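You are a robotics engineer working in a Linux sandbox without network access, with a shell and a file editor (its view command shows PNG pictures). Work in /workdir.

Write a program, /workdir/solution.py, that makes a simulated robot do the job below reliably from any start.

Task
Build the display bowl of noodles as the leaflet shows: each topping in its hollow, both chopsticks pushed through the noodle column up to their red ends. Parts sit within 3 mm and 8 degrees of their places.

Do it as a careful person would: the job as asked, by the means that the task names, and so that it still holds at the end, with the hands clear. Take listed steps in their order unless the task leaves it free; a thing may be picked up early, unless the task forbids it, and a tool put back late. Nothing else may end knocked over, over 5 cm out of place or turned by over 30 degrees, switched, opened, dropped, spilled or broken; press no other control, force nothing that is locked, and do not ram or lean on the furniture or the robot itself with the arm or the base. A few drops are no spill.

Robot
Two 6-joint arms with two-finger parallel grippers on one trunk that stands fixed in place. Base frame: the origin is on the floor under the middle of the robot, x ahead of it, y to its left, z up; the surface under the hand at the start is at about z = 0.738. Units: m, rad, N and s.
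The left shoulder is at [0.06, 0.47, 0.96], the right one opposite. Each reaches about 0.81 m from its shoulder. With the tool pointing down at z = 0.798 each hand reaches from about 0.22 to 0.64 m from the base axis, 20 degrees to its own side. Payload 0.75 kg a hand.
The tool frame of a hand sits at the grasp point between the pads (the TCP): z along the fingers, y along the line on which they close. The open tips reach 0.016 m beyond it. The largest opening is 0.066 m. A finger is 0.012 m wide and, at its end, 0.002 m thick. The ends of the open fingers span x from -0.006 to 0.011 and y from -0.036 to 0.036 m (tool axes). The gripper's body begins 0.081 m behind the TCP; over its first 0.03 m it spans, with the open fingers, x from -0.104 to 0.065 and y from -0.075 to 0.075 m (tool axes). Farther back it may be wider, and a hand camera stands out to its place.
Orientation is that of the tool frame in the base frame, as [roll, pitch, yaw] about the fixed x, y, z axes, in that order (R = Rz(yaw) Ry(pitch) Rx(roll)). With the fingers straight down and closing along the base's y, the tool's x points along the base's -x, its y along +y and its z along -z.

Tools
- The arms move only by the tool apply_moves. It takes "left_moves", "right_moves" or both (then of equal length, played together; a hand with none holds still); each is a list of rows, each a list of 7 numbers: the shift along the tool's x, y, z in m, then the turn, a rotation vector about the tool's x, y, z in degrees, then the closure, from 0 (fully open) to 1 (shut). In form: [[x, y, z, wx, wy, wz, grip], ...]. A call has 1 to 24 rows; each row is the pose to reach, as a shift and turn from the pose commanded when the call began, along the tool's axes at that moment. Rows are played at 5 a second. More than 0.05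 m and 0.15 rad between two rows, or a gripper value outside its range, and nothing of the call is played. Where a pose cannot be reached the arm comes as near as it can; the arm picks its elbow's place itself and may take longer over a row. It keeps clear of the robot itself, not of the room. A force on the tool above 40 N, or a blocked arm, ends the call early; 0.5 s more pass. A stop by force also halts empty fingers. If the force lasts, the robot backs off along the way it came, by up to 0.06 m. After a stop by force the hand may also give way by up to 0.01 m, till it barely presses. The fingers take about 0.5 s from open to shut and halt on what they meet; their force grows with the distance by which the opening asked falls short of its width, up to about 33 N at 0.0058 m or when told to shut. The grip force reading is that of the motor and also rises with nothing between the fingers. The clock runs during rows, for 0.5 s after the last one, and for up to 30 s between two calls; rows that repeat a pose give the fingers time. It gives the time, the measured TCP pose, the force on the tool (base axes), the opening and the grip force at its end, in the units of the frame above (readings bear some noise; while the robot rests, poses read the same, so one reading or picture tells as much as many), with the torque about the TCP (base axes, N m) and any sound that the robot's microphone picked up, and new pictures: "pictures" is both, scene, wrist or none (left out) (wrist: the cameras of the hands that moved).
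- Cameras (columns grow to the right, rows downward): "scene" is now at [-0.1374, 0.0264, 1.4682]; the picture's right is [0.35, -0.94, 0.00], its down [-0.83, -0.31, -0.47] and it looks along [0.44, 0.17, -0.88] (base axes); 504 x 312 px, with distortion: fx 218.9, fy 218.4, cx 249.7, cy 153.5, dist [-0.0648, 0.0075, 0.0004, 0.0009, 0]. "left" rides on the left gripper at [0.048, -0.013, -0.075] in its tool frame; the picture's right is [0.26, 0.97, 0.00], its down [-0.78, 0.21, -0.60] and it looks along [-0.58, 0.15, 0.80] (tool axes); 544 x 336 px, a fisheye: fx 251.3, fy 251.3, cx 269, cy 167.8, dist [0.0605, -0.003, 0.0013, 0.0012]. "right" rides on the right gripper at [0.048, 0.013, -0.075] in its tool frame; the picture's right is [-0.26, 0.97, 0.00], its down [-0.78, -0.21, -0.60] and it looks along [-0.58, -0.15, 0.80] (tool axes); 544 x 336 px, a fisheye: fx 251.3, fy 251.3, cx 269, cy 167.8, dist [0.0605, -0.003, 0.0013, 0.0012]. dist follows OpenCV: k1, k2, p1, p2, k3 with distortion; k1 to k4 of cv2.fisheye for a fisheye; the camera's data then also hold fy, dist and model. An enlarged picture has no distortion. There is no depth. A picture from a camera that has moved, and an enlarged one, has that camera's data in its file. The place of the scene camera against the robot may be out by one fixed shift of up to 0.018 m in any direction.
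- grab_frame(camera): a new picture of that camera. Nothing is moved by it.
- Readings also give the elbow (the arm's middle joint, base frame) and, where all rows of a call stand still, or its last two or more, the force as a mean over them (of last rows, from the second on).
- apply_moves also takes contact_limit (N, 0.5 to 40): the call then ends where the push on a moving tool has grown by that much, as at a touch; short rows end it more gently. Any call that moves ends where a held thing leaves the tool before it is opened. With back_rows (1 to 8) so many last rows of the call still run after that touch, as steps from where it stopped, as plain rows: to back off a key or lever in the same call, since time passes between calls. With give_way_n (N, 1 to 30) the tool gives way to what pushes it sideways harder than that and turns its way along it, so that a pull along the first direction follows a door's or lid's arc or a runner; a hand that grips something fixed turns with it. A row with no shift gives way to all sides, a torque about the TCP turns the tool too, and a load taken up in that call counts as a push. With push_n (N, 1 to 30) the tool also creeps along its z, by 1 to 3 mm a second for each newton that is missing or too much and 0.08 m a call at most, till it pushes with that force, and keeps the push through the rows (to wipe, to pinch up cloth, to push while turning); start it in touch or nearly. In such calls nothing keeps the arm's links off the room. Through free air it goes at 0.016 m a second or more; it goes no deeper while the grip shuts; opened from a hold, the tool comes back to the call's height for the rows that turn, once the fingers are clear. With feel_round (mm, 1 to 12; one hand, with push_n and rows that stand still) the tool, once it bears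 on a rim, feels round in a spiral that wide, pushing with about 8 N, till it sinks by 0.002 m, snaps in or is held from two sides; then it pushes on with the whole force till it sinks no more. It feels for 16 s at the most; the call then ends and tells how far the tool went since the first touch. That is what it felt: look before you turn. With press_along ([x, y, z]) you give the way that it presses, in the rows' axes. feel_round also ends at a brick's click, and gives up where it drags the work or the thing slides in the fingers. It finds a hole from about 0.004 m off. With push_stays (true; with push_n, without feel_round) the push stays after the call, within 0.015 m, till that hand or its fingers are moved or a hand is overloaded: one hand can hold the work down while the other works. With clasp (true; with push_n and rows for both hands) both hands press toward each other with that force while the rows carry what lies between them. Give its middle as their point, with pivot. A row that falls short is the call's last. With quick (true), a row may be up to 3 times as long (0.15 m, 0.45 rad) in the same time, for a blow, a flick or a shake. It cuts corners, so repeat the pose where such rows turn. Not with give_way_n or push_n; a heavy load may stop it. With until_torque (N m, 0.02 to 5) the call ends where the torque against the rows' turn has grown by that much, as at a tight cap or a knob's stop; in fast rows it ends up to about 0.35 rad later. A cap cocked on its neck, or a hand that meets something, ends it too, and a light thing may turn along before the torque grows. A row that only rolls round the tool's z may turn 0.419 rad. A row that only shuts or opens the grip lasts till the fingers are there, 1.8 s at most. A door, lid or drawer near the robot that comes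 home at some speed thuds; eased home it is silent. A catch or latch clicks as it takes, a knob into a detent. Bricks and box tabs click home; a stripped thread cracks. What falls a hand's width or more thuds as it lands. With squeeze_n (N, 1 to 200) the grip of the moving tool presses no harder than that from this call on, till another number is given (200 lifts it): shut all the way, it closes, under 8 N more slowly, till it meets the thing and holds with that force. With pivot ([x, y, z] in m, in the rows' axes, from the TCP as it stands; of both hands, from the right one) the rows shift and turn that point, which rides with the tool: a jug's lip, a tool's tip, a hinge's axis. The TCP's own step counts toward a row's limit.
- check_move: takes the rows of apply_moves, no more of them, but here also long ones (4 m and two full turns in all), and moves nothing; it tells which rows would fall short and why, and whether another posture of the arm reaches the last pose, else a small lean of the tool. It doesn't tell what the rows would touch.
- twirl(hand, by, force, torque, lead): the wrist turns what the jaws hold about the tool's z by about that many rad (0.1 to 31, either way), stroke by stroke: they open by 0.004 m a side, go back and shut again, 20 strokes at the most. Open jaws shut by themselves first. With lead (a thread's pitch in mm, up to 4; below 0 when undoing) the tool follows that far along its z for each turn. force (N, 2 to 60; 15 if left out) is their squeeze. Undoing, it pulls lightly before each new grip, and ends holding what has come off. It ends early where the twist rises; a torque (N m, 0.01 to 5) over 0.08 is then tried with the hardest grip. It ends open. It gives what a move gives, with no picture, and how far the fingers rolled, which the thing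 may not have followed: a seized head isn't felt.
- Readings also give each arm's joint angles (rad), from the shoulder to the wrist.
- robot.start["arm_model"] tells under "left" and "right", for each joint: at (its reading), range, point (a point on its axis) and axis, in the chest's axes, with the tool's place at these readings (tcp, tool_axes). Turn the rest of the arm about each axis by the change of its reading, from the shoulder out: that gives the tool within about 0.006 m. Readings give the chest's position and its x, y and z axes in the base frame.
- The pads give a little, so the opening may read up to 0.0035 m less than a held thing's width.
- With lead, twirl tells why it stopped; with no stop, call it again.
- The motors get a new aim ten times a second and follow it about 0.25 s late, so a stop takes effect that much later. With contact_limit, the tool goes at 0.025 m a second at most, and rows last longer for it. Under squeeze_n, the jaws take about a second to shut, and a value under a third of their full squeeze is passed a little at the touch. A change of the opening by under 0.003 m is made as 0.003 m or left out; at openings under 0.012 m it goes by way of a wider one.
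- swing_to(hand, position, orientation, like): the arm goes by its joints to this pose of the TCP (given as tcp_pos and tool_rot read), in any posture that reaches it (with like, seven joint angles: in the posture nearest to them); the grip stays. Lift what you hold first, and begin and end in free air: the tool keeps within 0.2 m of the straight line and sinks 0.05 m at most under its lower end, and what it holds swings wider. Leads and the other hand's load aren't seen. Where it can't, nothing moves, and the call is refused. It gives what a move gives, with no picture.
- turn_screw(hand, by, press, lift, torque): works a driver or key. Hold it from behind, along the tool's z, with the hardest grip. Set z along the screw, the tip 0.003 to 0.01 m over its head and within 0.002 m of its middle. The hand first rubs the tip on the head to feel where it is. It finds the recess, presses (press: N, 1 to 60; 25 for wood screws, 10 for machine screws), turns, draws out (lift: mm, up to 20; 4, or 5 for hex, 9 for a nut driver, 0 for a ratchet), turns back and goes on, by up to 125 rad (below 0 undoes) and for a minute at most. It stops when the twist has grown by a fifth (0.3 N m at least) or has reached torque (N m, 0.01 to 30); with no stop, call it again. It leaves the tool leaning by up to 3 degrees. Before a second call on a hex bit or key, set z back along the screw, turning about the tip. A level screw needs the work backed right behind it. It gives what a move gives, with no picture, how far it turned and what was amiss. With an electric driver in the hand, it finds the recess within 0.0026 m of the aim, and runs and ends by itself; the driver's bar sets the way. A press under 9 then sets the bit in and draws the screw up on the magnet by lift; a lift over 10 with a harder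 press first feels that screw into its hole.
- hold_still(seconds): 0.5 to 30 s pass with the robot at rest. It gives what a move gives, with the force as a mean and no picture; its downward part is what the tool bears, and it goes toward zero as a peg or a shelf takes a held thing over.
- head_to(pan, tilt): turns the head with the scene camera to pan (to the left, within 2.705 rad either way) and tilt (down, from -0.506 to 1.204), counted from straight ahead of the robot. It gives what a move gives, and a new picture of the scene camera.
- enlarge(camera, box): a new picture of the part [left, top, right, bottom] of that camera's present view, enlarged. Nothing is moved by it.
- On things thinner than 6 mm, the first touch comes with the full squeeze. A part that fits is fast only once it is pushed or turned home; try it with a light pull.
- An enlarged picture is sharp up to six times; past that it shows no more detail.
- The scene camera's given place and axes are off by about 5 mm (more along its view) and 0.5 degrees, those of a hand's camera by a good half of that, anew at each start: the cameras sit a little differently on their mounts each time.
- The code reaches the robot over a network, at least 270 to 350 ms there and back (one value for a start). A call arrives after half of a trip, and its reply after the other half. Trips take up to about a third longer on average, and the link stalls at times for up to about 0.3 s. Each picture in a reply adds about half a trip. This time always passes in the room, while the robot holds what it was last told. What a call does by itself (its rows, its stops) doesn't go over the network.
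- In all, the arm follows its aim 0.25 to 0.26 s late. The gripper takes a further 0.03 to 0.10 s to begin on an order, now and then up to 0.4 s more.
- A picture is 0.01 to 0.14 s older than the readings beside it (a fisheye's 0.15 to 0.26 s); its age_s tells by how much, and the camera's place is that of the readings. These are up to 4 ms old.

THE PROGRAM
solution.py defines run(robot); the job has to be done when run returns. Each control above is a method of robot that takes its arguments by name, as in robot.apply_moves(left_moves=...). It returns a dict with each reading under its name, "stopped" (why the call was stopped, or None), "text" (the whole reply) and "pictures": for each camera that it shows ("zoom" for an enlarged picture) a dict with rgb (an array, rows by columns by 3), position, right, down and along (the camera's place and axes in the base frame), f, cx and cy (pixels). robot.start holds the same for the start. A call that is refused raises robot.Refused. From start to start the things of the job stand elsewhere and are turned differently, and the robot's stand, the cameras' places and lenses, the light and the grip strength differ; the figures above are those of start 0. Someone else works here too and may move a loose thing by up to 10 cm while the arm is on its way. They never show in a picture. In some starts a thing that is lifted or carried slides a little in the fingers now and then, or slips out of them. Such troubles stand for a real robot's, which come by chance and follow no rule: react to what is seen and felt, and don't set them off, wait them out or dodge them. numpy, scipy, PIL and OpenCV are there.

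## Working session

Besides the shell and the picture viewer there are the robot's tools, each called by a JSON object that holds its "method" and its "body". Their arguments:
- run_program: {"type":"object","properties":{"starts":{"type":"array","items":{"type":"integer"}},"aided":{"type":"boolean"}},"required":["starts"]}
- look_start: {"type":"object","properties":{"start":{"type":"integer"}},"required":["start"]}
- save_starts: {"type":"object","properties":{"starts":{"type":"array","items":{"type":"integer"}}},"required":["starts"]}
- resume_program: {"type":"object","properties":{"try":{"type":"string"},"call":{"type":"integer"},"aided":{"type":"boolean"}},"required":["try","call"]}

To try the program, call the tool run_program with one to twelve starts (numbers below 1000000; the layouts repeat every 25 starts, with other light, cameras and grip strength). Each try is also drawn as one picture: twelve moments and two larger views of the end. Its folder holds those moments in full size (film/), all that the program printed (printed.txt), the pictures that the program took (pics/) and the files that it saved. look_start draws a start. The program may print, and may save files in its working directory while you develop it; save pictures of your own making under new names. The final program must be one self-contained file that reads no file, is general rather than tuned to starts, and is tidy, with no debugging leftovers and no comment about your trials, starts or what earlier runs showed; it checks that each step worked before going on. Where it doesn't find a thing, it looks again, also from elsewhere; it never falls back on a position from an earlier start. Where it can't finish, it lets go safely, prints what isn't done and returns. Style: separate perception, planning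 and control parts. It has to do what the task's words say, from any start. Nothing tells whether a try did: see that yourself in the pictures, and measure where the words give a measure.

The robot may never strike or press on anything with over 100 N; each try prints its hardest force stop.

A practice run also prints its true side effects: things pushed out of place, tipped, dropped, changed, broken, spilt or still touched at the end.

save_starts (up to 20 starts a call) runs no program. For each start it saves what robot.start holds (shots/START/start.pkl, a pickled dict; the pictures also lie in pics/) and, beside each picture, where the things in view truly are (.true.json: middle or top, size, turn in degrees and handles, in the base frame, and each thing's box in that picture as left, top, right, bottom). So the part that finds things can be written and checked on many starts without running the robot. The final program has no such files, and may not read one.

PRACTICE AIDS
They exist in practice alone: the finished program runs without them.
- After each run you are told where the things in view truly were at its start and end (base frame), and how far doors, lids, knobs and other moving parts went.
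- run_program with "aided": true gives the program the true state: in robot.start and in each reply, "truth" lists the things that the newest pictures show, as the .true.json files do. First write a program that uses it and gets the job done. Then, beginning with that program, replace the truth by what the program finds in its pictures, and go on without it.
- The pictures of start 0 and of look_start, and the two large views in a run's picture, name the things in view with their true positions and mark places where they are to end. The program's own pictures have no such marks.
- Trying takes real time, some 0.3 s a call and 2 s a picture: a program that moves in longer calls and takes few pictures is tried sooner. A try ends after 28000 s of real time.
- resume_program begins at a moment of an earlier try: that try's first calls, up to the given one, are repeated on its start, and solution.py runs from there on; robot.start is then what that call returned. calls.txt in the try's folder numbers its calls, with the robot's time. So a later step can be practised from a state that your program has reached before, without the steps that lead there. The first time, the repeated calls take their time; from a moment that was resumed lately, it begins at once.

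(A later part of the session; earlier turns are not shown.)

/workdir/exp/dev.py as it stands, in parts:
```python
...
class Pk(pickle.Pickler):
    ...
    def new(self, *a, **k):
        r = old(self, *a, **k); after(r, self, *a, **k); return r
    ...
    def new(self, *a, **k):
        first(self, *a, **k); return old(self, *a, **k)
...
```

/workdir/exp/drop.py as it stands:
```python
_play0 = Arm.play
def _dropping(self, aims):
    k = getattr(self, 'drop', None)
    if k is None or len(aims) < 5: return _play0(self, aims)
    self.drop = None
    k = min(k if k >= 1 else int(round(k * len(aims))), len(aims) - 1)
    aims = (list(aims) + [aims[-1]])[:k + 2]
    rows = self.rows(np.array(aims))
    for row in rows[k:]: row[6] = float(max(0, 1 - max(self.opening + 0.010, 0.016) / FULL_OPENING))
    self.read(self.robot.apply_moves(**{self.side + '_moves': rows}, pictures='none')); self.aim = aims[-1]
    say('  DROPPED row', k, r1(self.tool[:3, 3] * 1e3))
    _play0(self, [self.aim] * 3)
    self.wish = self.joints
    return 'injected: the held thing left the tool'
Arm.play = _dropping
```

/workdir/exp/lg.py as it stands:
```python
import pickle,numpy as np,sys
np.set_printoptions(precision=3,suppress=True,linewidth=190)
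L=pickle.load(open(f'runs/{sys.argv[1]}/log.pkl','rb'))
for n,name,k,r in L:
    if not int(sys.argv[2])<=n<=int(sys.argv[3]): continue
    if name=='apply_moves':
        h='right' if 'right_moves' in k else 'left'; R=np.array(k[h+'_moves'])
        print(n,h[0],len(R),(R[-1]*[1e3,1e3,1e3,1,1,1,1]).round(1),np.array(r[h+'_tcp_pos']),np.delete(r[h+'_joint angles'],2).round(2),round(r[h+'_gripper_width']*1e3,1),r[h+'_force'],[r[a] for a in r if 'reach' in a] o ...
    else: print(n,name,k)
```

{"method": "run_program", "body": {"starts": [10,14,15,16,17,18,5,11,13,2,7,9], "aided": true}}

```text
start 10: the program ran to its end; ended at 1049 s after 586 calls; force stops 0; side effects: none; picture: runs/028_start10/film.png
truly, at the start (base frame, m): red display bowl middle [0.506, 0.027, 0.774], turned -3.0 degrees; plastic pork slice middle [0.478, 0.409, 0.739], turned -113.0 degrees; plastic pork slice middle [0.318, 0.076, 0.739], turned -163.0 degrees; plastic pork slice middle [0.47, 0.526, 0.739], turned 42.0 degrees; plastic egg half middle [0.458, 0.233, 0.74], turned 96.0 degrees; plastic egg half middle [0.559, 0.407, 0.74], turned -137.0 degrees; plastic fish cake middle [0.684, 0.208, 0.739], turned 50.0 degrees; plastic fish cake middle [0.399, 0.349, 0.739], turned -90.0 degrees; plastic mushroom middle [0.541, 0.293, 0.742], turned -66.0 degrees; plastic sweetcorn heap middle [0.352, -0.151, 0.739], turned -37.0 degrees; plastic butter cube middle [0.303, 0.006, 0.739], turned -147.0 degrees; plastic spring onion heap middle [0.403, -0.398, 0.739], turned 44.0 degrees; plastic bamboo shoot middle [0.357, -0.268, 0.74], turned -57.0 degrees; plastic bamboo shoot middle [0.653, -0.334, 0.74], turned -127.0 degrees; plastic seaweed sheet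 middle [0.628, 0.308, 0.769], turned -103.0 degrees; plastic seaweed sheet middle [0.645, 0.386, 0.769], turned -103.0 degrees
truly, at the end (base frame, m): red display bowl middle [0.371, 0.015, 0.774], turned -80.0 degrees; plastic pork slice middle [0.476, 0.389, 0.739], turned -116.0 degrees; plastic pork slice middle [0.363, 0.101, 0.805], turned -179.0 degrees; plastic pork slice middle [0.484, 0.321, 0.739], turned -22.0 degrees; plastic egg half middle [0.459, 0.232, 0.74], turned 95.0 degrees; plastic egg half middle [0.57, 0.39, 0.74], turned -127.0 degrees; plastic fish cake middle [0.652, 0.168, 0.739], turned 5.0 degrees; plastic fish cake middle [0.339, 0.036, 0.805], turned -116.0 degrees; plastic mushroom middle [0.421, 0.089, 0.808], turned -97.0 degrees; plastic sweetcorn heap middle [0.411, -0.065, 0.805], turned 26.0 degrees; plastic butter cube middle [0.337, -0.177, 0.739], turned -121.0 degrees; plastic spring onion heap middle [0.441, -0.026, 0.805], turned -120.0 degrees; plastic bamboo shoot middle [0.43, 0.017, 0.806], turned -171.0 degrees; plastic bamboo shoot middle [0.425, 0.047, 0.806], turned -171.0 degrees; plastic seaweed sheet middle [0.549, 0.193, 0.733], turned -180.0 degrees; plastic seaweed sheet middle [0.608, 0.161, 0.733], turned 23.0 degrees
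Done;  calls 586 t 1044.1 real 1401

start 14: the program ran to its end; ended at 826 s after 461 calls; force stops 0; side effects: none; picture: runs/028_start14/film.png
truly, at the start (base frame, m): red display bowl middle [0.423, 0.007, 0.786], turned -87.0 degrees; plastic pork slice middle [0.423, 0.257, 0.752], turned 147.0 degrees; plastic pork slice middle [0.528, 0.497, 0.752], turned 24.0 degrees; plastic pork slice middle [0.437, 0.391, 0.752], turned -11.0 degrees; plastic egg half middle [0.687, 0.212, 0.753], turned -13.0 degrees; plastic egg half middle [0.675, 0.422, 0.753], turned -155.0 degrees; plastic fish cake middle [0.449, 0.483, 0.752], turned 152.0 degrees; plastic fish cake middle [0.614, 0.122, 0.752], turned 19.0 degrees; plastic mushroom middle [0.501, 0.342, 0.754], turned -33.0 degrees; plastic sweetcorn heap middle [0.372, -0.271, 0.752], turned 23.0 degrees; plastic butter cube middle [0.405, -0.417, 0.752], turned 164.0 degrees; plastic spring onion heap middle [0.614, -0.255, 0.752], turned -51.0 degrees; plastic bamboo shoot middle [0.274, -0.37, 0.752], turned 114.0 degrees; plastic bamboo shoot middle [0.498, -0.476, 0.752], turned -37.0 degrees; plastic seaweed sheet middle [0.604, 0.244, 0.782], turned -93.0 degrees; plastic seaweed sheet middle [0.608, 0.324, 0.782], turned -93.0 degrees
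truly, at the end (base frame, m): red display bowl middle [0.379, 0.03, 0.786], turned -76.0 degrees; plastic pork slice middle [0.397, 0.128, 0.831], turned 145.0 degrees; plastic pork slice middle [0.364, 0.115, 0.818], turned -17.0 degrees; plastic pork slice middle [0.309, 0.081, 0.818], turned -40.0 degrees; plastic egg half middle [0.687, 0.212, 0.753], turned -13.0 degrees; plastic egg half middle [0.703, 0.364, 0.753], turned -153.0 degrees; plastic fish cake middle [0.356, 0.06, 0.824], turned 89.0 degrees; plastic fish cake middle [0.355, 0.003, 0.818], turned -3.0 degrees; plastic mushroom middle [0.503, 0.309, 0.754], turned -34.0 degrees; plastic sweetcorn heap middle [0.425, -0.046, 0.818], turned 31.0 degrees; plastic butter cube middle [0.352, -0.337, 0.752], turned -46.0 degrees; plastic spring onion heap middle [0.452, -0.005, 0.818], turned -26.0 degrees; plastic bamboo shoot middle [0.438, 0.036, 0.818], turned 14.0 degrees; plastic bamboo shoot middle [0.501, -0.461, 0.752], turned -19.0 degrees; plastic seaweed sheet middle [0.478, 0.027, 0.83], turned -92.0 degrees; plastic seaweed sheet middle [0.618, 0.145, 0.746], turned -128.0 degrees
Done;  calls 461 t 825.4 real 1141

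start 15: the program ran to its end; ended at 1114 s after 594 calls; force stops 0; side effects: none; picture: runs/028_start15/film.png
truly, at the start (base frame, m): red display bowl middle [0.444, -0.116, 0.786], turned -85.0 degrees; plastic pork slice middle [0.338, 0.37, 0.751], turned -178.0 degrees; plastic pork slice middle [0.277, 0.09, 0.751], turned 125.0 degrees; plastic pork slice middle [0.348, 0.181, 0.751], turned -12.0 degrees; plastic egg half middle [0.41, 0.097, 0.752], turned 128.0 degrees; plastic egg half middle [0.623, 0.337, 0.752], turned -94.0 degrees; plastic fish cake middle [0.652, 0.098, 0.751], turned -63.0 degrees; plastic fish cake middle [0.353, 0.293, 0.751], turned -107.0 degrees; plastic mushroom middle [0.294, 0.255, 0.754], turned 158.0 degrees; plastic sweetcorn heap middle [0.653, -0.278, 0.751], turned 91.0 degrees; plastic butter cube middle [0.461, -0.357, 0.751], turned 49.0 degrees; plastic spring onion heap middle [0.332, -0.349, 0.751], turned 146.0 degrees; plastic bamboo shoot middle [0.495, -0.288, 0.752], turned -142.0 degrees; plastic bamboo shoot middle [0.431, -0.526, 0.752], turned 176.0 degrees; plastic seaweed sheet middle [0.532, 0.184, 0.781], turned -69.0 degrees; plastic seaweed sheet middle [0.504, 0.259, 0.781], turned -69.0 degrees
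truly, at the end (base frame, m): red display bowl middle [0.349, 0.014, 0.786], turned -76.0 degrees; plastic pork slice middle [0.347, 0.351, 0.751], turned 163.0 degrees; plastic pork slice middle [0.42, 0.239, 0.751], turned 151.0 degrees; plastic pork slice middle [0.279, 0.065, 0.817], turned -19.0 degrees; plastic egg half middle [0.293, -0.051, 0.818], turned 49.0 degrees; plastic egg half middle [0.615, 0.278, 0.752], turned -114.0 degrees; plastic fish cake middle [0.325, -0.013, 0.817], turned -27.0 degrees; plastic fish cake middle [0.316, 0.032, 0.817], turned -137.0 degrees; plastic mushroom middle [0.393, 0.092, 0.82], turned 155.0 degrees; plastic sweetcorn heap middle [0.59, -0.198, 0.751], turned 77.0 degrees; plastic butter cube middle [0.495, -0.354, 0.751], turned 42.0 degrees; plastic spring onion heap middle [0.422, -0.021, 0.817], turned 154.0 degrees; plastic bamboo shoot middle [0.407, 0.02, 0.818], turned 14.0 degrees; plastic bamboo shoot middle [0.401, 0.05, 0.818], turned 14.0 degrees; plastic seaweed sheet middle [0.468, 0.096, 0.745], turned -79.0 degrees; plastic seaweed sheet middle [0.437, 0.064, 0.829], turned 120.0 degrees
Looking again: the pork slice is not where it was.; Done;  calls 594 t 1108.5 real 1441

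start 16: the program ran to its end; ended at 469 s after 259 calls; force stops 0; side effects: model bowl is still touched; picture: runs/028_start16/film.png
truly, at the start (base frame, m): red display bowl middle [0.496, -0.043, 0.787], turned -93.0 degrees; plastic pork slice middle [0.502, 0.392, 0.753], turned 31.0 degrees; plastic pork slice middle [0.27, 0.231, 0.753], turned 169.0 degrees; plastic pork slice middle [0.368, 0.258, 0.753], turned -4.0 degrees; plastic egg half middle [0.291, 0.075, 0.754], turned -142.0 degrees; plastic egg half middle [0.363, 0.163, 0.754], turned -142.0 degrees; plastic fish cake middle [0.613, 0.201, 0.753], turned -60.0 degrees; plastic fish cake middle [0.445, 0.227, 0.753], turned 114.0 degrees; plastic mushroom middle [0.265, 0.33, 0.755], turned 169.0 degrees; plastic sweetcorn heap middle [0.358, -0.46, 0.753], turned 168.0 degrees; plastic butter cube middle [0.314, -0.39, 0.753], turned -101.0 degrees; plastic spring onion heap middle [0.297, -0.317, 0.753], turned -36.0 degrees; plastic bamboo shoot middle [0.382, -0.279, 0.753], turned 107.0 degrees; plastic bamboo shoot middle [0.604, -0.304, 0.753], turned -65.0 degrees; plastic seaweed sheet middle [0.531, 0.212, 0.783], turned -83.0 degrees; plastic seaweed sheet middle [0.521, 0.291, 0.783], turned -83.0 degrees
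truly, at the end (base frame, m): red display bowl middle [0.423, -0.038, 0.788], turned -91.0 degrees; plastic pork slice middle [0.502, 0.392, 0.753], turned 31.0 degrees; plastic pork slice middle [0.27, 0.231, 0.753], turned 169.0 degrees; plastic pork slice middle [0.368, 0.258, 0.753], turned -4.0 degrees; plastic egg half middle [0.388, 0.386, 0.754], turned -2.0 degrees; plastic egg half middle [0.43, 0.491, 0.754], turned -3.0 degrees; plastic fish cake middle [0.613, 0.201, 0.753], turned -60.0 degrees; plastic fish cake middle [0.445, 0.227, 0.753], turned 114.0 degrees; plastic mushroom middle [0.265, 0.33, 0.755], turned 169.0 degrees; plastic sweetcorn heap middle [0.358, -0.46, 0.753], turned 168.0 degrees; plastic butter cube middle [0.314, -0.39, 0.753], turned -101.0 degrees; plastic spring onion heap middle [0.297, -0.317, 0.753], turned -36.0 degrees; plastic bamboo shoot middle [0.382, -0.279, 0.753], turned 107.0 degrees; plastic bamboo shoot middle [0.604, -0.304, 0.753], turned -65.0 degrees; plastic seaweed sheet middle [0.531, 0.212, 0.783], turned -83.0 degrees; plastic seaweed sheet middle [0.521, 0.291, 0.783], turned -83.0 degrees
Looking again: the fingers did not get the rim.; Looking again: the fingers did not get the rim.; Looking again: the fingers did not get the rim.; Looking again: the fingers did not get the rim.; Looking again: the fingers did not get the rim.; Traceback (most recent call last):;  calls 259 t 468.7 real 711

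start 17: the program ran to its end; ended at 986 s after 552 calls; force stops 0; side effects: none; picture: runs/028_start17/film.png
truly, at the start (base frame, m): red display bowl middle [0.442, 0.088, 0.782], turned -90.0 degrees; plastic pork slice middle [0.325, 0.387, 0.747], turned 66.0 degrees; plastic pork slice middle [0.483, 0.469, 0.747], turned 115.0 degrees; plastic pork slice middle [0.263, 0.477, 0.747], turned -5.0 degrees; plastic egg half middle [0.411, 0.349, 0.748], turned -14.0 degrees; plastic egg half middle [0.667, 0.33, 0.748], turned 52.0 degrees; plastic fish cake middle [0.402, 0.412, 0.747], turned 129.0 degrees; plastic fish cake middle [0.33, 0.526, 0.747], turned 133.0 degrees; plastic mushroom middle [0.57, 0.512, 0.75], turned 150.0 degrees; plastic sweetcorn heap middle [0.369, -0.292, 0.747], turned -7.0 degrees; plastic butter cube middle [0.578, -0.081, 0.747], turned 113.0 degrees; plastic spring onion heap middle [0.356, -0.119, 0.747], turned 179.0 degrees; plastic bamboo shoot middle [0.449, -0.094, 0.748], turned 129.0 degrees; plastic bamboo shoot middle [0.252, 0.076, 0.748], turned -32.0 degrees; plastic seaweed sheet middle [0.529, 0.309, 0.777], turned -86.0 degrees; plastic seaweed sheet middle [0.523, 0.388, 0.777], turned -86.0 degrees
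truly, at the end (base frame, m): red display bowl middle [0.356, 0.016, 0.782], turned -78.0 degrees; plastic pork slice middle [0.287, 0.069, 0.813], turned 92.0 degrees; plastic pork slice middle [0.344, 0.102, 0.813], turned -176.0 degrees; plastic pork slice middle [0.318, 0.444, 0.747], turned -7.0 degrees; plastic egg half middle [0.425, 0.322, 0.748], turned -11.0 degrees; plastic egg half middle [0.342, -0.07, 0.814], turned 80.0 degrees; plastic fish cake middle [0.442, 0.457, 0.747], turned -148.0 degrees; plastic fish cake middle [0.34, 0.526, 0.747], turned 134.0 degrees; plastic mushroom middle [0.509, 0.258, 0.756], turned 57.0 degrees; plastic sweetcorn heap middle [0.399, -0.062, 0.813], turned -152.0 degrees; plastic butter cube middle [0.578, -0.081, 0.747], turned 113.0 degrees; plastic spring onion heap middle [0.427, -0.023, 0.813], turned 153.0 degrees; plastic bamboo shoot middle [0.414, 0.02, 0.814], turned 11.0 degrees; plastic bamboo shoot middle [0.445, 0.568, 0.748], turned 25.0 degrees; plastic seaweed sheet middle [0.455, 0.008, 0.825], turned 86.0 degrees; plastic seaweed sheet middle [0.534, 0.165, 0.741], turned -4.0 degrees
Done;  calls 552 t 980.2 real 1285

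start 18: the program ran to its end; ended at 1137 s after 607 calls; force stops 0; side effects: none; picture: runs/028_start18/film.png
truly, at the start (base frame, m): red display bowl middle [0.502, -0.007, 0.786], turned -93.0 degrees; plastic pork slice middle [0.416, 0.364, 0.752], turned -99.0 degrees; plastic pork slice middle [0.332, 0.238, 0.752], turned 164.0 degrees; plastic pork slice middle [0.414, 0.447, 0.752], turned -29.0 degrees; plastic egg half middle [0.31, -0.1, 0.753], turned -159.0 degrees; plastic egg half middle [0.684, 0.279, 0.753], turned -109.0 degrees; plastic fish cake middle [0.304, 0.106, 0.752], turned 31.0 degrees; plastic fish cake middle [0.31, 0.008, 0.752], turned 169.0 degrees; plastic mushroom middle [0.6, 0.377, 0.754], turned -114.0 degrees; plastic sweetcorn heap middle [0.382, -0.324, 0.752], turned -123.0 degrees; plastic butter cube middle [0.451, -0.197, 0.752], turned 162.0 degrees; plastic spring onion heap middle [0.297, -0.422, 0.752], turned 28.0 degrees; plastic bamboo shoot middle [0.638, -0.311, 0.752], turned -4.0 degrees; plastic bamboo shoot middle [0.313, -0.334, 0.752], turned 125.0 degrees; plastic seaweed sheet middle [0.577, 0.195, 0.782], turned -74.0 degrees; plastic seaweed sheet middle [0.555, 0.272, 0.782], turned -74.0 degrees
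truly, at the end (base frame, m): red display bowl middle [0.375, 0.024, 0.786], turned -82.0 degrees; plastic pork slice middle [0.39, 0.198, 0.752], turned -136.0 degrees; plastic pork slice middle [0.369, 0.111, 0.818], turned 178.0 degrees; plastic pork slice middle [0.287, 0.022, 0.818], turned -71.0 degrees; plastic egg half middle [0.312, -0.034, 0.819], turned 43.0 degrees; plastic egg half middle [0.355, -0.059, 0.819], turned 77.0 degrees; plastic fish cake middle [0.435, 0.217, 0.752], turned 64.0 degrees; plastic fish cake middle [0.348, 0.001, 0.818], turned 82.0 degrees; plastic mushroom middle [0.426, 0.097, 0.82], turned -143.0 degrees; plastic sweetcorn heap middle [0.413, -0.057, 0.818], turned -155.0 degrees; plastic butter cube middle [0.442, -0.204, 0.752], turned 27.0 degrees; plastic spring onion heap middle [0.443, -0.018, 0.818], turned -32.0 degrees; plastic bamboo shoot middle [0.429, 0.055, 0.818], turned 8.0 degrees; plastic bamboo shoot middle [0.434, 0.025, 0.818], turned 8.0 degrees; plastic seaweed sheet middle [0.513, 0.127, 0.746], turned -82.0 degrees; plastic seaweed sheet middle [0.455, 0.194, 0.756], turned 45.0 degrees
Done;  calls 607 t 1130.4 real 1496

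start 5: the program ran to its end; ended at 1048 s after 560 calls; force stops 0; side effects: none; picture: runs/028_start5/film.png
truly, at the start (base frame, m): red display bowl middle [0.469, -0.035, 0.778], turned -98.0 degrees; plastic pork slice middle [0.27, 0.151, 0.744], turned 79.0 degrees; plastic pork slice middle [0.414, 0.45, 0.744], turned 25.0 degrees; plastic pork slice middle [0.368, 0.259, 0.744], turned 129.0 degrees; plastic egg half middle [0.257, 0.084, 0.745], turned -171.0 degrees; plastic egg half middle [0.578, 0.338, 0.745], turned -80.0 degrees; plastic fish cake middle [0.621, 0.133, 0.744], turned -101.0 degrees; plastic fish cake middle [0.639, 0.257, 0.744], turned -87.0 degrees; plastic mushroom middle [0.374, 0.178, 0.746], turned 162.0 degrees; plastic sweetcorn heap middle [0.364, -0.374, 0.744], turned -163.0 degrees; plastic butter cube middle [0.281, -0.401, 0.744], turned 58.0 degrees; plastic spring onion heap middle [0.29, -0.215, 0.744], turned -110.0 degrees; plastic bamboo shoot middle [0.223, -0.214, 0.744], turned 135.0 degrees; plastic bamboo shoot middle [0.235, -0.327, 0.744], turned -43.0 degrees; plastic seaweed sheet middle [0.464, 0.191, 0.774], turned -110.0 degrees; plastic seaweed sheet middle [0.492, 0.266, 0.774], turned -110.0 degrees
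truly, at the end (base frame, m): red display bowl middle [0.356, 0.032, 0.778], turned -86.0 degrees; plastic pork slice middle [0.518, 0.406, 0.744], turned 143.0 degrees; plastic pork slice middle [0.356, 0.119, 0.81], turned -26.0 degrees; plastic pork slice middle [0.27, 0.034, 0.81], turned 83.0 degrees; plastic egg half middle [0.331, -0.051, 0.811], turned 73.0 degrees; plastic egg half middle [0.501, 0.155, 0.745], turned -24.0 degrees; plastic fish cake middle [0.328, 0.01, 0.81], turned -10.0 degrees; plastic fish cake middle [0.326, 0.055, 0.81], turned 100.0 degrees; plastic mushroom middle [0.412, 0.101, 0.812], turned -61.0 degrees; plastic sweetcorn heap middle [0.389, -0.05, 0.81], turned -159.0 degrees; plastic butter cube middle [0.292, -0.324, 0.744], turned -13.0 degrees; plastic spring onion heap middle [0.422, -0.015, 0.81], turned -125.0 degrees; plastic bamboo shoot middle [0.331, -0.061, 0.743], turned 115.0 degrees; plastic bamboo shoot middle [0.413, 0.058, 0.81], turned -175.0 degrees; plastic seaweed sheet middle [0.401, 0.192, 0.747], turned -79.0 degrees; plastic seaweed sheet middle [0.454, 0.012, 0.822], turned -102.0 degrees
Done;  calls 560 t 1041.9 real 1356

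start 11: the program ran to its end; ended at 985 s after 535 calls; force stops 0; side effects: none; picture: runs/028_start11/film.png
truly, at the start (base frame, m): red display bowl middle [0.398, 0.034, 0.781], turned 91.0 degrees; plastic pork slice middle [0.625, 0.403, 0.747], turned -12.0 degrees; plastic pork slice middle [0.281, 0.359, 0.747], turned -18.0 degrees; plastic pork slice middle [0.538, 0.408, 0.747], turned -119.0 degrees; plastic egg half middle [0.332, 0.57, 0.748], turned 173.0 degrees; plastic egg half middle [0.591, 0.073, 0.748], turned 115.0 degrees; plastic fish cake middle [0.452, 0.354, 0.747], turned -81.0 degrees; plastic fish cake middle [0.251, 0.429, 0.747], turned -52.0 degrees; plastic mushroom middle [0.644, 0.271, 0.749], turned 87.0 degrees; plastic sweetcorn heap middle [0.352, -0.406, 0.746], turned -168.0 degrees; plastic butter cube middle [0.494, -0.411, 0.746], turned 23.0 degrees; plastic spring onion heap middle [0.294, -0.418, 0.746], turned 9.0 degrees; plastic bamboo shoot middle [0.327, -0.289, 0.747], turned -76.0 degrees; plastic bamboo shoot middle [0.461, -0.367, 0.747], turned 96.0 degrees; plastic seaweed sheet middle [0.521, 0.238, 0.776], turned -88.0 degrees; plastic seaweed sheet middle [0.519, 0.318, 0.776], turned -88.0 degrees
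truly, at the end (base frame, m): red display bowl middle [0.337, 0.036, 0.781], turned -79.0 degrees; plastic pork slice middle [0.328, 0.087, 0.825], turned -23.0 degrees; plastic pork slice middle [0.25, 0.03, 0.813], turned -48.0 degrees; plastic pork slice middle [0.326, 0.122, 0.812], turned -136.0 degrees; plastic egg half middle [0.447, 0.368, 0.748], turned 135.0 degrees; plastic egg half middle [0.321, -0.049, 0.814], turned 80.0 degrees; plastic fish cake middle [0.304, 0.056, 0.812], turned -117.0 degrees; plastic fish cake middle [0.311, 0.011, 0.813], turned -73.0 degrees; plastic mushroom middle [0.385, 0.111, 0.815], turned -29.0 degrees; plastic sweetcorn heap middle [0.379, -0.042, 0.812], turned -152.0 degrees; plastic butter cube middle [0.527, -0.386, 0.746], turned 51.0 degrees; plastic spring onion heap middle [0.408, -0.003, 0.813], turned 61.0 degrees; plastic bamboo shoot middle [0.396, 0.04, 0.813], turned -170.0 degrees; plastic bamboo shoot middle [0.39, 0.069, 0.813], turned -169.0 degrees; plastic seaweed sheet middle [0.47, 0.146, 0.74], turned -91.0 degrees; plastic seaweed sheet middle [0.472, 0.257, 0.75], turned -88.0 degrees
Done;  calls 535 t 978.4 real 1331

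start 13: the program ran to its end; ended at 1201 s after 677 calls; force stops 1, the hardest at 40 N; side effects: none; picture: runs/028_start13/film.png
truly, at the start (base frame, m): red display bowl middle [0.576, -0.166, 0.778], turned 103.0 degrees; plastic pork slice middle [0.32, -0.034, 0.743], turned -30.0 degrees; plastic pork slice middle [0.396, 0.206, 0.743], turned -148.0 degrees; plastic pork slice middle [0.509, 0.139, 0.743], turned 69.0 degrees; plastic egg half middle [0.293, 0.27, 0.744], turned 59.0 degrees; plastic egg half middle [0.618, 0.259, 0.744], turned -25.0 degrees; plastic fish cake middle [0.48, 0.071, 0.743], turned -78.0 degrees; plastic fish cake middle [0.396, 0.119, 0.743], turned -158.0 degrees; plastic mushroom middle [0.324, 0.101, 0.746], turned -70.0 degrees; plastic sweetcorn heap middle [0.461, -0.527, 0.743], turned -156.0 degrees; plastic butter cube middle [0.704, -0.42, 0.743], turned -9.0 degrees; plastic spring onion heap middle [0.5, -0.617, 0.743], turned 123.0 degrees; plastic bamboo shoot middle [0.501, -0.389, 0.744], turned 163.0 degrees; plastic bamboo shoot middle [0.445, -0.469, 0.744], turned -160.0 degrees; plastic seaweed sheet middle [0.592, 0.048, 0.773], turned -86.0 degrees; plastic seaweed sheet middle [0.586, 0.127, 0.773], turned -86.0 degrees
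truly, at the end (base frame, m): red display bowl middle [0.345, 0.028, 0.778], turned -73.0 degrees; plastic pork slice middle [0.26, 0.011, 0.809], turned -38.0 degrees; plastic pork slice middle [0.365, 0.254, 0.743], turned -141.0 degrees; plastic pork slice middle [0.272, 0.075, 0.809], turned 74.0 degrees; plastic egg half middle [0.292, -0.04, 0.81], turned 52.0 degrees; plastic egg half middle [0.34, -0.058, 0.81], turned 86.0 degrees; plastic fish cake middle [0.523, 0.321, 0.743], turned 87.0 degrees; plastic fish cake middle [0.323, 0.0, 0.809], turned -156.0 degrees; plastic mushroom middle [0.384, 0.108, 0.812], turned -60.0 degrees; plastic sweetcorn heap middle [0.395, -0.045, 0.809], turned -146.0 degrees; plastic butter cube middle [0.704, -0.42, 0.743], turned -9.0 degrees; plastic spring onion heap middle [0.42, -0.003, 0.809], turned 67.0 degrees; plastic bamboo shoot middle [0.394, 0.066, 0.81], turned 18.0 degrees; plastic bamboo shoot middle [0.517, -0.311, 0.743], turned 72.0 degrees; plastic seaweed sheet middle [0.529, 0.177, 0.737], turned 98.0 degrees; plastic seaweed sheet middle [0.527, 0.049, 0.737], turned 156.0 degrees
Looking again: the fingers did not get the rim.; Done;  calls 677 t 1195.5 real 1597

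start 2: the program ran to its end; ended at 539 s after 230 calls; force stops 0; side effects: none; picture: runs/028_start2/film.png
truly, at the start (base frame, m): red display bowl middle [0.44, 0.017, 0.786], turned 176.0 degrees; plastic pork slice middle [0.548, 0.536, 0.752], turned -106.0 degrees; plastic pork slice middle [0.393, 0.275, 0.752], turned -89.0 degrees; plastic pork slice middle [0.397, 0.48, 0.752], turned 17.0 degrees; plastic egg half middle [0.635, 0.473, 0.753], turned -55.0 degrees; plastic egg half middle [0.497, 0.374, 0.753], turned 81.0 degrees; plastic fish cake middle [0.382, 0.38, 0.752], turned 108.0 degrees; plastic fish cake middle [0.552, 0.261, 0.752], turned -36.0 degrees; plastic mushroom middle [0.286, 0.242, 0.754], turned -52.0 degrees; plastic sweetcorn heap middle [0.351, -0.429, 0.752], turned 103.0 degrees; plastic butter cube middle [0.671, -0.134, 0.752], turned 18.0 degrees; plastic spring onion heap middle [0.398, -0.278, 0.752], turned 12.0 degrees; plastic bamboo shoot middle [0.344, -0.201, 0.752], turned 171.0 degrees; plastic bamboo shoot middle [0.358, -0.347, 0.752], turned -16.0 degrees; plastic seaweed sheet middle [0.642, 0.284, 0.782], turned -83.0 degrees; plastic seaweed sheet middle [0.633, 0.363, 0.782], turned -83.0 degrees
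truly, at the end (base frame, m): red display bowl middle [0.439, 0.108, 0.786], turned 177.0 degrees; plastic pork slice middle [0.393, 0.275, 0.752], turned -89.0 degrees; plastic pork slice middle [0.397, 0.48, 0.752], turned 17.0 degrees; plastic egg half middle [0.497, 0.374, 0.753], turned 81.0 degrees; plastic fish cake middle [0.382, 0.38, 0.752], turned 108.0 degrees; plastic fish cake middle [0.552, 0.261, 0.752], turned -36.0 degrees; plastic mushroom middle [0.286, 0.242, 0.754], turned -52.0 degrees; plastic sweetcorn heap middle [0.351, -0.429, 0.752], turned 103.0 degrees; plastic spring onion heap middle [0.398, -0.278, 0.752], turned 12.0 degrees; plastic bamboo shoot middle [0.344, -0.201, 0.752], turned 171.0 degrees; plastic bamboo shoot middle [0.358, -0.347, 0.752], turned -16.0 degrees; plastic seaweed sheet middle [0.642, 0.284, 0.782], turned -83.0 degrees; plastic seaweed sheet middle [0.633, 0.363, 0.782], turned -83.0 degrees; plastic noodle column middle [0.477, -0.433, 0.809], turned -36.0 degrees; red chopstick middle [0.501, -0.261, 0.766], turned -94.0 degrees; red chopstick middle [0.551, -0.264, 0.766], turned -94.0 degrees
Looking again: the left camera does not show the bowl and the fingers.; Looking again: the left camera does not show the bowl and the fingers.; Looking again: the left camera does not show the bowl and the fingers.; Looking again: the left camera does not show the bowl and the fingers.; Looking again: the left camera does not show the bowl and the fingers.; Traceback (most recent call last):;  calls 230 t 538.1 real 710

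start 7: the program ran to its end; ended at 1043 s after 590 calls; force stops 0; side effects: none; picture: runs/028_start7/film.png
truly, at the start (base frame, m): red display bowl middle [0.395, 0.059, 0.78], turned 90.0 degrees; plastic pork slice middle [0.287, 0.254, 0.746], turned -43.0 degrees; plastic pork slice middle [0.59, 0.414, 0.746], turned -152.0 degrees; plastic pork slice middle [0.282, 0.416, 0.746], turned -69.0 degrees; plastic egg half middle [0.69, 0.262, 0.747], turned 67.0 degrees; plastic egg half middle [0.372, 0.48, 0.747], turned 49.0 degrees; plastic fish cake middle [0.239, 0.332, 0.746], turned 5.0 degrees; plastic fish cake middle [0.422, 0.249, 0.746], turned 141.0 degrees; plastic mushroom middle [0.575, 0.29, 0.748], turned 6.0 degrees; plastic sweetcorn heap middle [0.651, -0.321, 0.745], turned -126.0 degrees; plastic butter cube middle [0.33, -0.237, 0.745], turned 171.0 degrees; plastic spring onion heap middle [0.248, -0.24, 0.745], turned 32.0 degrees; plastic bamboo shoot middle [0.584, -0.03, 0.746], turned 73.0 degrees; plastic bamboo shoot middle [0.371, -0.39, 0.746], turned 26.0 degrees; plastic seaweed sheet middle [0.485, 0.296, 0.775], turned -87.0 degrees; plastic seaweed sheet middle [0.481, 0.376, 0.775], turned -87.0 degrees
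truly, at the end (base frame, m): red display bowl middle [0.34, 0.01, 0.78], turned -83.0 degrees; plastic pork slice middle [0.336, 0.097, 0.812], turned -95.0 degrees; plastic pork slice middle [0.276, 0.07, 0.812], turned 153.0 degrees; plastic pork slice middle [0.253, 0.009, 0.812], turned -93.0 degrees; plastic egg half middle [0.69, 0.262, 0.747], turned 68.0 degrees; plastic egg half middle [0.276, -0.048, 0.813], turned 42.0 degrees; plastic fish cake middle [0.267, 0.292, 0.753], turned 11.0 degrees; plastic fish cake middle [0.309, 0.032, 0.812], turned 108.0 degrees; plastic mushroom middle [0.393, 0.082, 0.814], turned -25.0 degrees; plastic sweetcorn heap middle [0.376, -0.072, 0.811], turned 114.0 degrees; plastic butter cube middle [0.34, -0.217, 0.745], turned 175.0 degrees; plastic spring onion heap middle [0.408, -0.034, 0.812], turned -33.0 degrees; plastic bamboo shoot middle [0.399, 0.01, 0.812], turned -173.0 degrees; plastic bamboo shoot middle [0.395, 0.04, 0.812], turned 7.0 degrees; plastic seaweed sheet middle [0.437, -0.005, 0.823], turned 81.0 degrees; plastic seaweed sheet middle [0.5, 0.32, 0.776], turned -1.0 degrees
Done;  calls 590 t 1037.9 real 1427

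start 9: the program ran to its end; ended at 1010 s after 570 calls; force stops 0; side effects: none; picture: runs/028_start9/film.png
truly, at the start (base frame, m): red display bowl middle [0.505, -0.008, 0.79], turned 174.0 degrees; plastic pork slice middle [0.334, 0.259, 0.755], turned 77.0 degrees; plastic pork slice middle [0.368, 0.182, 0.755], turned 85.0 degrees; plastic pork slice middle [0.468, 0.418, 0.755], turned 87.0 degrees; plastic egg half middle [0.716, 0.305, 0.756], turned -24.0 degrees; plastic egg half middle [0.357, 0.425, 0.756], turned -135.0 degrees; plastic fish cake middle [0.629, 0.332, 0.755], turned -177.0 degrees; plastic fish cake middle [0.38, 0.34, 0.755], turned 141.0 degrees; plastic mushroom middle [0.277, 0.335, 0.758], turned -126.0 degrees; plastic sweetcorn heap middle [0.509, -0.486, 0.755], turned -59.0 degrees; plastic butter cube middle [0.278, 0.028, 0.755], turned 22.0 degrees; plastic spring onion heap middle [0.295, -0.204, 0.755], turned -67.0 degrees; plastic bamboo shoot middle [0.405, -0.338, 0.756], turned 56.0 degrees; plastic bamboo shoot middle [0.698, -0.211, 0.756], turned -38.0 degrees; plastic seaweed sheet middle [0.494, 0.204, 0.785], turned -78.0 degrees; plastic seaweed sheet middle [0.478, 0.282, 0.785], turned -78.0 degrees
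truly, at the end (base frame, m): red display bowl middle [0.362, 0.023, 0.79], turned -80.0 degrees; plastic pork slice middle [0.354, 0.11, 0.821], turned 88.0 degrees; plastic pork slice middle [0.275, 0.018, 0.821], turned 43.0 degrees; plastic pork slice middle [0.296, 0.08, 0.821], turned 21.0 degrees; plastic egg half middle [0.345, -0.061, 0.822], turned 78.0 degrees; plastic egg half middle [0.301, -0.037, 0.822], turned 45.0 degrees; plastic fish cake middle [0.429, 0.043, 0.827], turned 140.0 degrees; plastic fish cake middle [0.33, 0.045, 0.821], turned 106.0 degrees; plastic mushroom middle [0.411, 0.097, 0.824], turned -165.0 degrees; plastic sweetcorn heap middle [0.566, -0.419, 0.755], turned -127.0 degrees; plastic butter cube middle [0.4, -0.056, 0.821], turned -63.0 degrees; plastic spring onion heap middle [0.423, -0.014, 0.827], turned -39.0 degrees; plastic bamboo shoot middle [0.405, -0.338, 0.756], turned 56.0 degrees; plastic bamboo shoot middle [0.698, -0.211, 0.756], turned -38.0 degrees; plastic seaweed sheet middle [0.494, 0.207, 0.785], turned -78.0 degrees; plastic seaweed sheet middle [0.477, 0.284, 0.785], turned -78.0 degrees
Done;  calls 570 t 1003.1 real 1340
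```

```bash
cd /workdir
head -30 runs/028_start2/trace.txt | cut -c1-130; head -14 runs/027_start2/trace.txt | cut -c1-130; grep -n -A8 DRAG runs/028_start16/trace.txt | head -24 | cut -c1-130
```

```text
[16]   missing [] 1118
[19]   fingers True [ 47.18 -12.28 -74.03]
[20]   bowl (584, '(-14.8 -21.4 -20.0 -2.4 1.8 0.2)')
[23]   bowl (586, '(4.0 4.5 -0.4 0.7 0.1 0.1)')
[25]   bowl None
[28]   bowl None
[31]   bowl None
[34]   bowl None
[37]   bowl None
[40]   bowl None
Looking again: the left camera does not show the bowl and the fingers.
[45]   head bowl [433.97 -24.95] -3.7
[52]   missing [] 1315
[55]   fingers True [ 47.17 -12.4  -73.87]
[56]   bowl None
[60]   bowl None
[63]   bowl (17, '(16.4 15.9 -21.2 4.1 -1.8 0.6)')
[66]   bowl None
[69]   bowl None
[72]   bowl None
[75]   bowl None
[78]   bowl None
Looking again: the left camera does not show the bowl and the fingers.
[83]   head bowl [433.94 -24.9 ] -3.7
[90]   missing [] 1315
[93]   fingers True [ 47.17 -12.53 -73.81]
[94]   bowl None
[98]   bowl None
[101]   bowl None
[104]   bowl None
[16]   missing [] 1118
[19]   fingers True [ 47.23 -12.23 -74.07]
[20]   bowl (586, '(-15.1 -21.4 -20.0 -2.4 1.9 0.3)')
[23]   bowl (586, '(4.4 4.3 -0.1 0.7 -0.0 0.0)')
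[25]   bowl (582, '(0.9 0.0 0.4 -0.4 0.2 0.2)')
[28]   bowl (594, '(-0.4 -0.6 -0.1 -0.1 -0.1 -0.0)')
[32]   head bowl [430.41   1.56] 176.0
[35]   fingers True [ 45.39  13.79 -73.08]
[36]   bowl (587, '(-4.2 -9.4 -7.6 1.3 1.6 1.6)')
[39]   bowl (610, '(-5.0 4.4 -0.8 0.8 -0.0 0.1)')
[41]   bowl (574, '(-0.8 -1.0 0.1 -0.0 -0.2 0.0)')
[43]   bowl (578, '(-0.0 -1.4 -0.8 0.0 0.1 0.1)')
[46]   head bowl [430.4    1.56] 176.0
[46] DRAG left [357.73  26.18] -84.0
42:[137] DRAG left [342.91  31.55] -82.3
43-Looking again: the fingers did not get the rim.
44-[151]   head bowl [437.25 -39.64] -92.5
45-[159]   missing [] 1086
46:[159] DRAG left [353.41  23.52] -82.5
47-Looking again: the fingers did not get the rim.
48-[174]   head bowl [434.66 -36.52] -91.8
49-[182]   missing [] 1080
50:[182] DRAG left [350.08  25.63] -81.8
51-Looking again: the fingers did not get the rim.
52-[197]   head bowl [433.33 -35.21] -91.5
53-[205]   missing [] 1078
54:[205] DRAG left [348.45  26.53] -81.5
55-Looking again: the fingers did not get the rim.
56-[220]   head bowl [429.69 -32.11] -92.1
57-[228]   missing [] 1086
58:[228] DRAG left [345.45  30.5 ] -82.1
59-Looking again: the fingers did not get the rim.
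60-[243]   head bowl [428.5  -29.51] -91.1
61-[251]   missing [] 1084
62:[251] DRAG left [354.93  22.33] -81.1
63-Traceback (most recent call last):
64-  File "solution.py", line 2754, in bring_bowl
65-    hands.drag(stroke)
```

```bash
cd /workdir && sed -n 14,42p runs/028_start16/trace.txt | grep -E "DRAG|head bowl|Look" | cut -c1-130; python3 exp/lg.py 028_start16 118 150 | cut -c1-150; grep -n -B3 -A3 -E "Looking|CUT.*force" runs/028_start13/trace.txt | cut -c1-200 | head -30
```

```text
[68]   head bowl [438.58 -40.79] -92.3
[83]   head bowl [438.58 -40.79] -92.3
Looking again: right hand out of reach, approached as far as the arm can.
[95]   head bowl [438.57 -40.79] -92.3
[137] DRAG left [342.91  31.55] -82.3
118 l 1 [ 1.9 -2.8 -5.7  0.6  0.3  0.4  1. ] [0.389 0.39  0.771] [0.22 0.38 2.15 0.06 0.6  1.74] 48.6 [3.4, -0.1, -2.8]  
119 l 2 [0.  0.  0.  0.  0.  0.  0.2] [0.389 0.389 0.771] [0.22 0.38 2.15 0.07 0.6  1.73] 53.6 [4.5, -0.5, -2.6]  
120 l 5 [  3.2  -3.6 -40.2   0.8   0.4  -0.    0.2] [0.387 0.389 0.806] [0.22 0.28 2.15 0.06 0.71 1.74] 53.6 [-0.5, -0.2, -8.0]  
121 l 18 [103.6  -2.8   7.1  -2.1   0.7 116.7   0.2] [0.394 0.287 0.81 ] [0.49 0.37 1.96 0.03 0.8  0.  ] 53.6 [-8.9, 5.0, 2.4]  
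122 l 18 [ -23.  -111.6   -0.9   -0.7    1.1  116.6    0.2] [0.365 0.179 0.814] [ 0.76  0.47  1.78  0.    0.9  -1.74] 53.6 [-8.0, 7.9, 1.5]  
123 enlarge {'camera': 'left', 'box': [185, 4, 368, 187]}
124 l 3 [-13.4  16.3  14.3  -0.6   0.2  -3.1   0.2] [0.363 0.158 0.799] [ 0.8   0.53  1.73  0.    0.88 -1.65] 53.6 [-6.6, 8.0, 2.5]  
125 l 4 [ 2.3 -6.3 17.8  0.9  0.  -0.1  0.2] [0.365 0.158 0.786] [ 0.8   0.56  1.74 -0.    0.84 -1.65] 53.6 [2.2, -3.0, 3.8]  
126 l 4 [-1.9 -0.9 14.1  0.3 -0.4  0.   0.2] [0.364 0.159 0.771] [ 0.8   0.59  1.74 -0.    0.82 -1.65] 53.6 [1.8, -1.0, 3.9]  
127 l 3 [0. 0. 0. 0. 0. 0. 1.] [0.363 0.159 0.77 ] [ 0.8   0.59  1.74  0.    0.82 -1.65] 35.3 [3.5, -3.2, 6.0]  
128 l 12 [162.4 -74.6 -52.5  -1.6   0.4 -67.8   1. ] [0.436 0.321 0.811] [ 0.38  0.43  1.86 -0.01  0.86 -0.88] 35.3 [11.7, -4.7, -5.0]  
129 l 12 [173.5  44.1  27.8   0.1   1.7 -72.7   1. ] [0.431 0.496 0.793] [-0.07  0.39  2.01 -0.01  0.74 -0.06] 35.3 [3.2, -0.1, 4.3]  
130 enlarge {'camera': 'left', 'box': [183, 34, 367, 218]}
131 l 1 [ 2.  -2.8 -0.1  0.8  0.6 -0.2  1. ] [0.427 0.495 0.792] [-0.07  0.39  2.01  0.    0.75 -0.06] 35.3 [-2.8, 0.3, 2.1]  
132 l 1 [-9.9  1.  -1.   1.7 -1.9  0.3  1. ] [0.432 0.496 0.791] [-0.09  0.4   2.01  0.05  0.73 -0.11] 35.3 [-9.2, -0.7, 2.6]  
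133 l 1 [ 2.6 -0.3 -0.2  0.1  0.8  0.1  1. ] [0.431 0.495 0.791] [-0.09  0.4   2.01  0.05  0.74 -0.11] 35.3 [-7.3, -0.2, 1.2]  
134 l 6 [ 5.3 -0.4 23.  -0.   0.5  0.2  1. ] [0.43  0.495 0.773] [-0.09  0.44  2.02  0.06  0.68 -0.13] 35.3 [2.2, 1.1, 3.6]  
135 l 1 [-4.1 -0.4 -7.4  0.2 -1.   0.4  1. ] [0.429 0.494 0.772] [-0.09  0.44  2.02  0.06  0.69 -0.14] 35.3 [-2.1, 0.6, -2.6]  
136 l 2 [0.  0.  0.  0.  0.  0.  0.4] [0.429 0.494 0.772] [-0.09  0.44  2.02  0.06  0.69 -0.14] 40.3 [1.0, 0.8, -2.5]  
137 l 5 [ -2.8  -1.3 -40.4  -0.2  -0.4   0.1   0.4] [0.429 0.493 0.807] [-0.09  0.36  2.    0.06  0.79 -0.15] 40.3 [0.6, 0.1, -8.1]  
138 l 2 [0.  0.  0.  0.  0.  0.  0.6] [0.429 0.494 0.807] [-0.09  0.36  2.    0.06  0.79 -0.14] 26.2 [-1.5, -0.9, -8.2]  
139 l 18 [  84.  -451.1  -49.9   -1.8    0.6  -46.5    0.6] [0.345 0.05  0.877] [0.97 0.62 1.27 0.   1.25 1.77] 26.2 [-9.0, 13.1, -0.7]  
140 l 5 [-0.4  3.2 26.3 -0.4 -0.  -0.   0.6] [0.346 0.05  0.855] [0.97 0.64 1.3  0.   1.2  1.78] 26.2 [1.5, -2.2, 4.1]  
141 l 4 [ 0.7  1.1 13.4 -0.2  0.2  0.8  0.6] [0.346 0.05  0.845] [0.97 0.66 1.31 0.   1.18 1.77] 25.5 [3.9, -5.8, 13.0]  
142 l 1 [-0.3  1.   2.9 -0.1 -0.  -0.6  0.6] [0.346 0.05  0.845] [0.97 0.65 1.32 0.   1.16 1.77] 25.5 [5.1, -5.7, 13.3]  
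143 l 1 [-1.3  2.4  2.9 -0.8 -0.4 -0.2  0.6] [0.345 0.05  0.845] [0.97 0.65 1.32 0.   1.17 1.77] 26.2 [-4.7, 8.0, 12.9]  
144 l 1 [ 0.4 -1.3  2.6  0.2  0.1  0.6  0.6] [0.346 0.05  0.845] [0.97 0.66 1.31 0.   1.16 1.77] 24.8 [0.4, 0.0, 18.2]  
145 l 3 [0. 0. 0. 0. 0. 0. 1.] [0.349 0.047 0.845] [0.97 0.66 1.31 0.   1.15 1.77] 0.0 [1.6, -1.2, 13.7]  
146 l 1 [-0.8 -7.1 -9.4  1.8  0.6 -0.8  1. ] [0.349 0.047 0.845] [0.97 0.66 1.31 0.   1.15 1.77] 0.0 [-0.4, 0.2, 8.9]  
147 l 2 [0.  0.  0.  0.  0.  0.  0.8] [0.348 0.048 0.845] [0.97 0.66 1.31 0.   1.15 1.77] 12.3 [-5.4, 7.7, 10.7]  
148 l 13 [-251.2  125.9 -103.1   -1.3   -1.4   19.5    0.8] [0.431 0.317 0.934] [ 0.4   0.22  1.72 -0.01  1.22  0.87] 12.9 [11.0, -3.8, -1.9]  
149 l 13 [  57.8  289.8 -110.4   -1.5    1.2   26.6    0.8] [0.248 0.549 1.049] [-0.37 -0.52  2.09 -0.03  1.57 -0.37] 12.9 [5.9, 1.5, 2.7]  
150 grab_frame {'camera': 'scene'}
46-[156] DRAG left [372.3    2.11] -68.0
47-[170]   head bowl [355.8   -5.65] -72.1
48-[170] DRAG left [353.5   24.56] -82.1
49:Looking again: the fingers did not get the rim.
50-[182]   head bowl [431.08 -63.14] -73.4
51-[189]   missing [] 925
52-[189] DRAG left [352.98  27.96] -73.4
--
200-[614]   DROPPED row 2 (460.7 -381.3 838.7)
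201-[615] TROUBLE injected: the held thing left the tool
202-[618]   held 0.31 (-0.4 38.2 5.4 22.5 -0.4 4.5) sd (0.8 0.1 0.4 0.1 0.7 0.2)
203:[620]   CUT stopped in row 1 (right hand): the force on the tool passed its limit at 40 N (the readings are from after the stop); the commanded pose is now the measured one
204-[624]   head bowl [355.52  29.52] -72.9
205-[631] FELL noodle column []
206-[634]   standing chopstick 0.76 (1.9 -0.4 -0.7 0.3 -0.1 -0.2)
```

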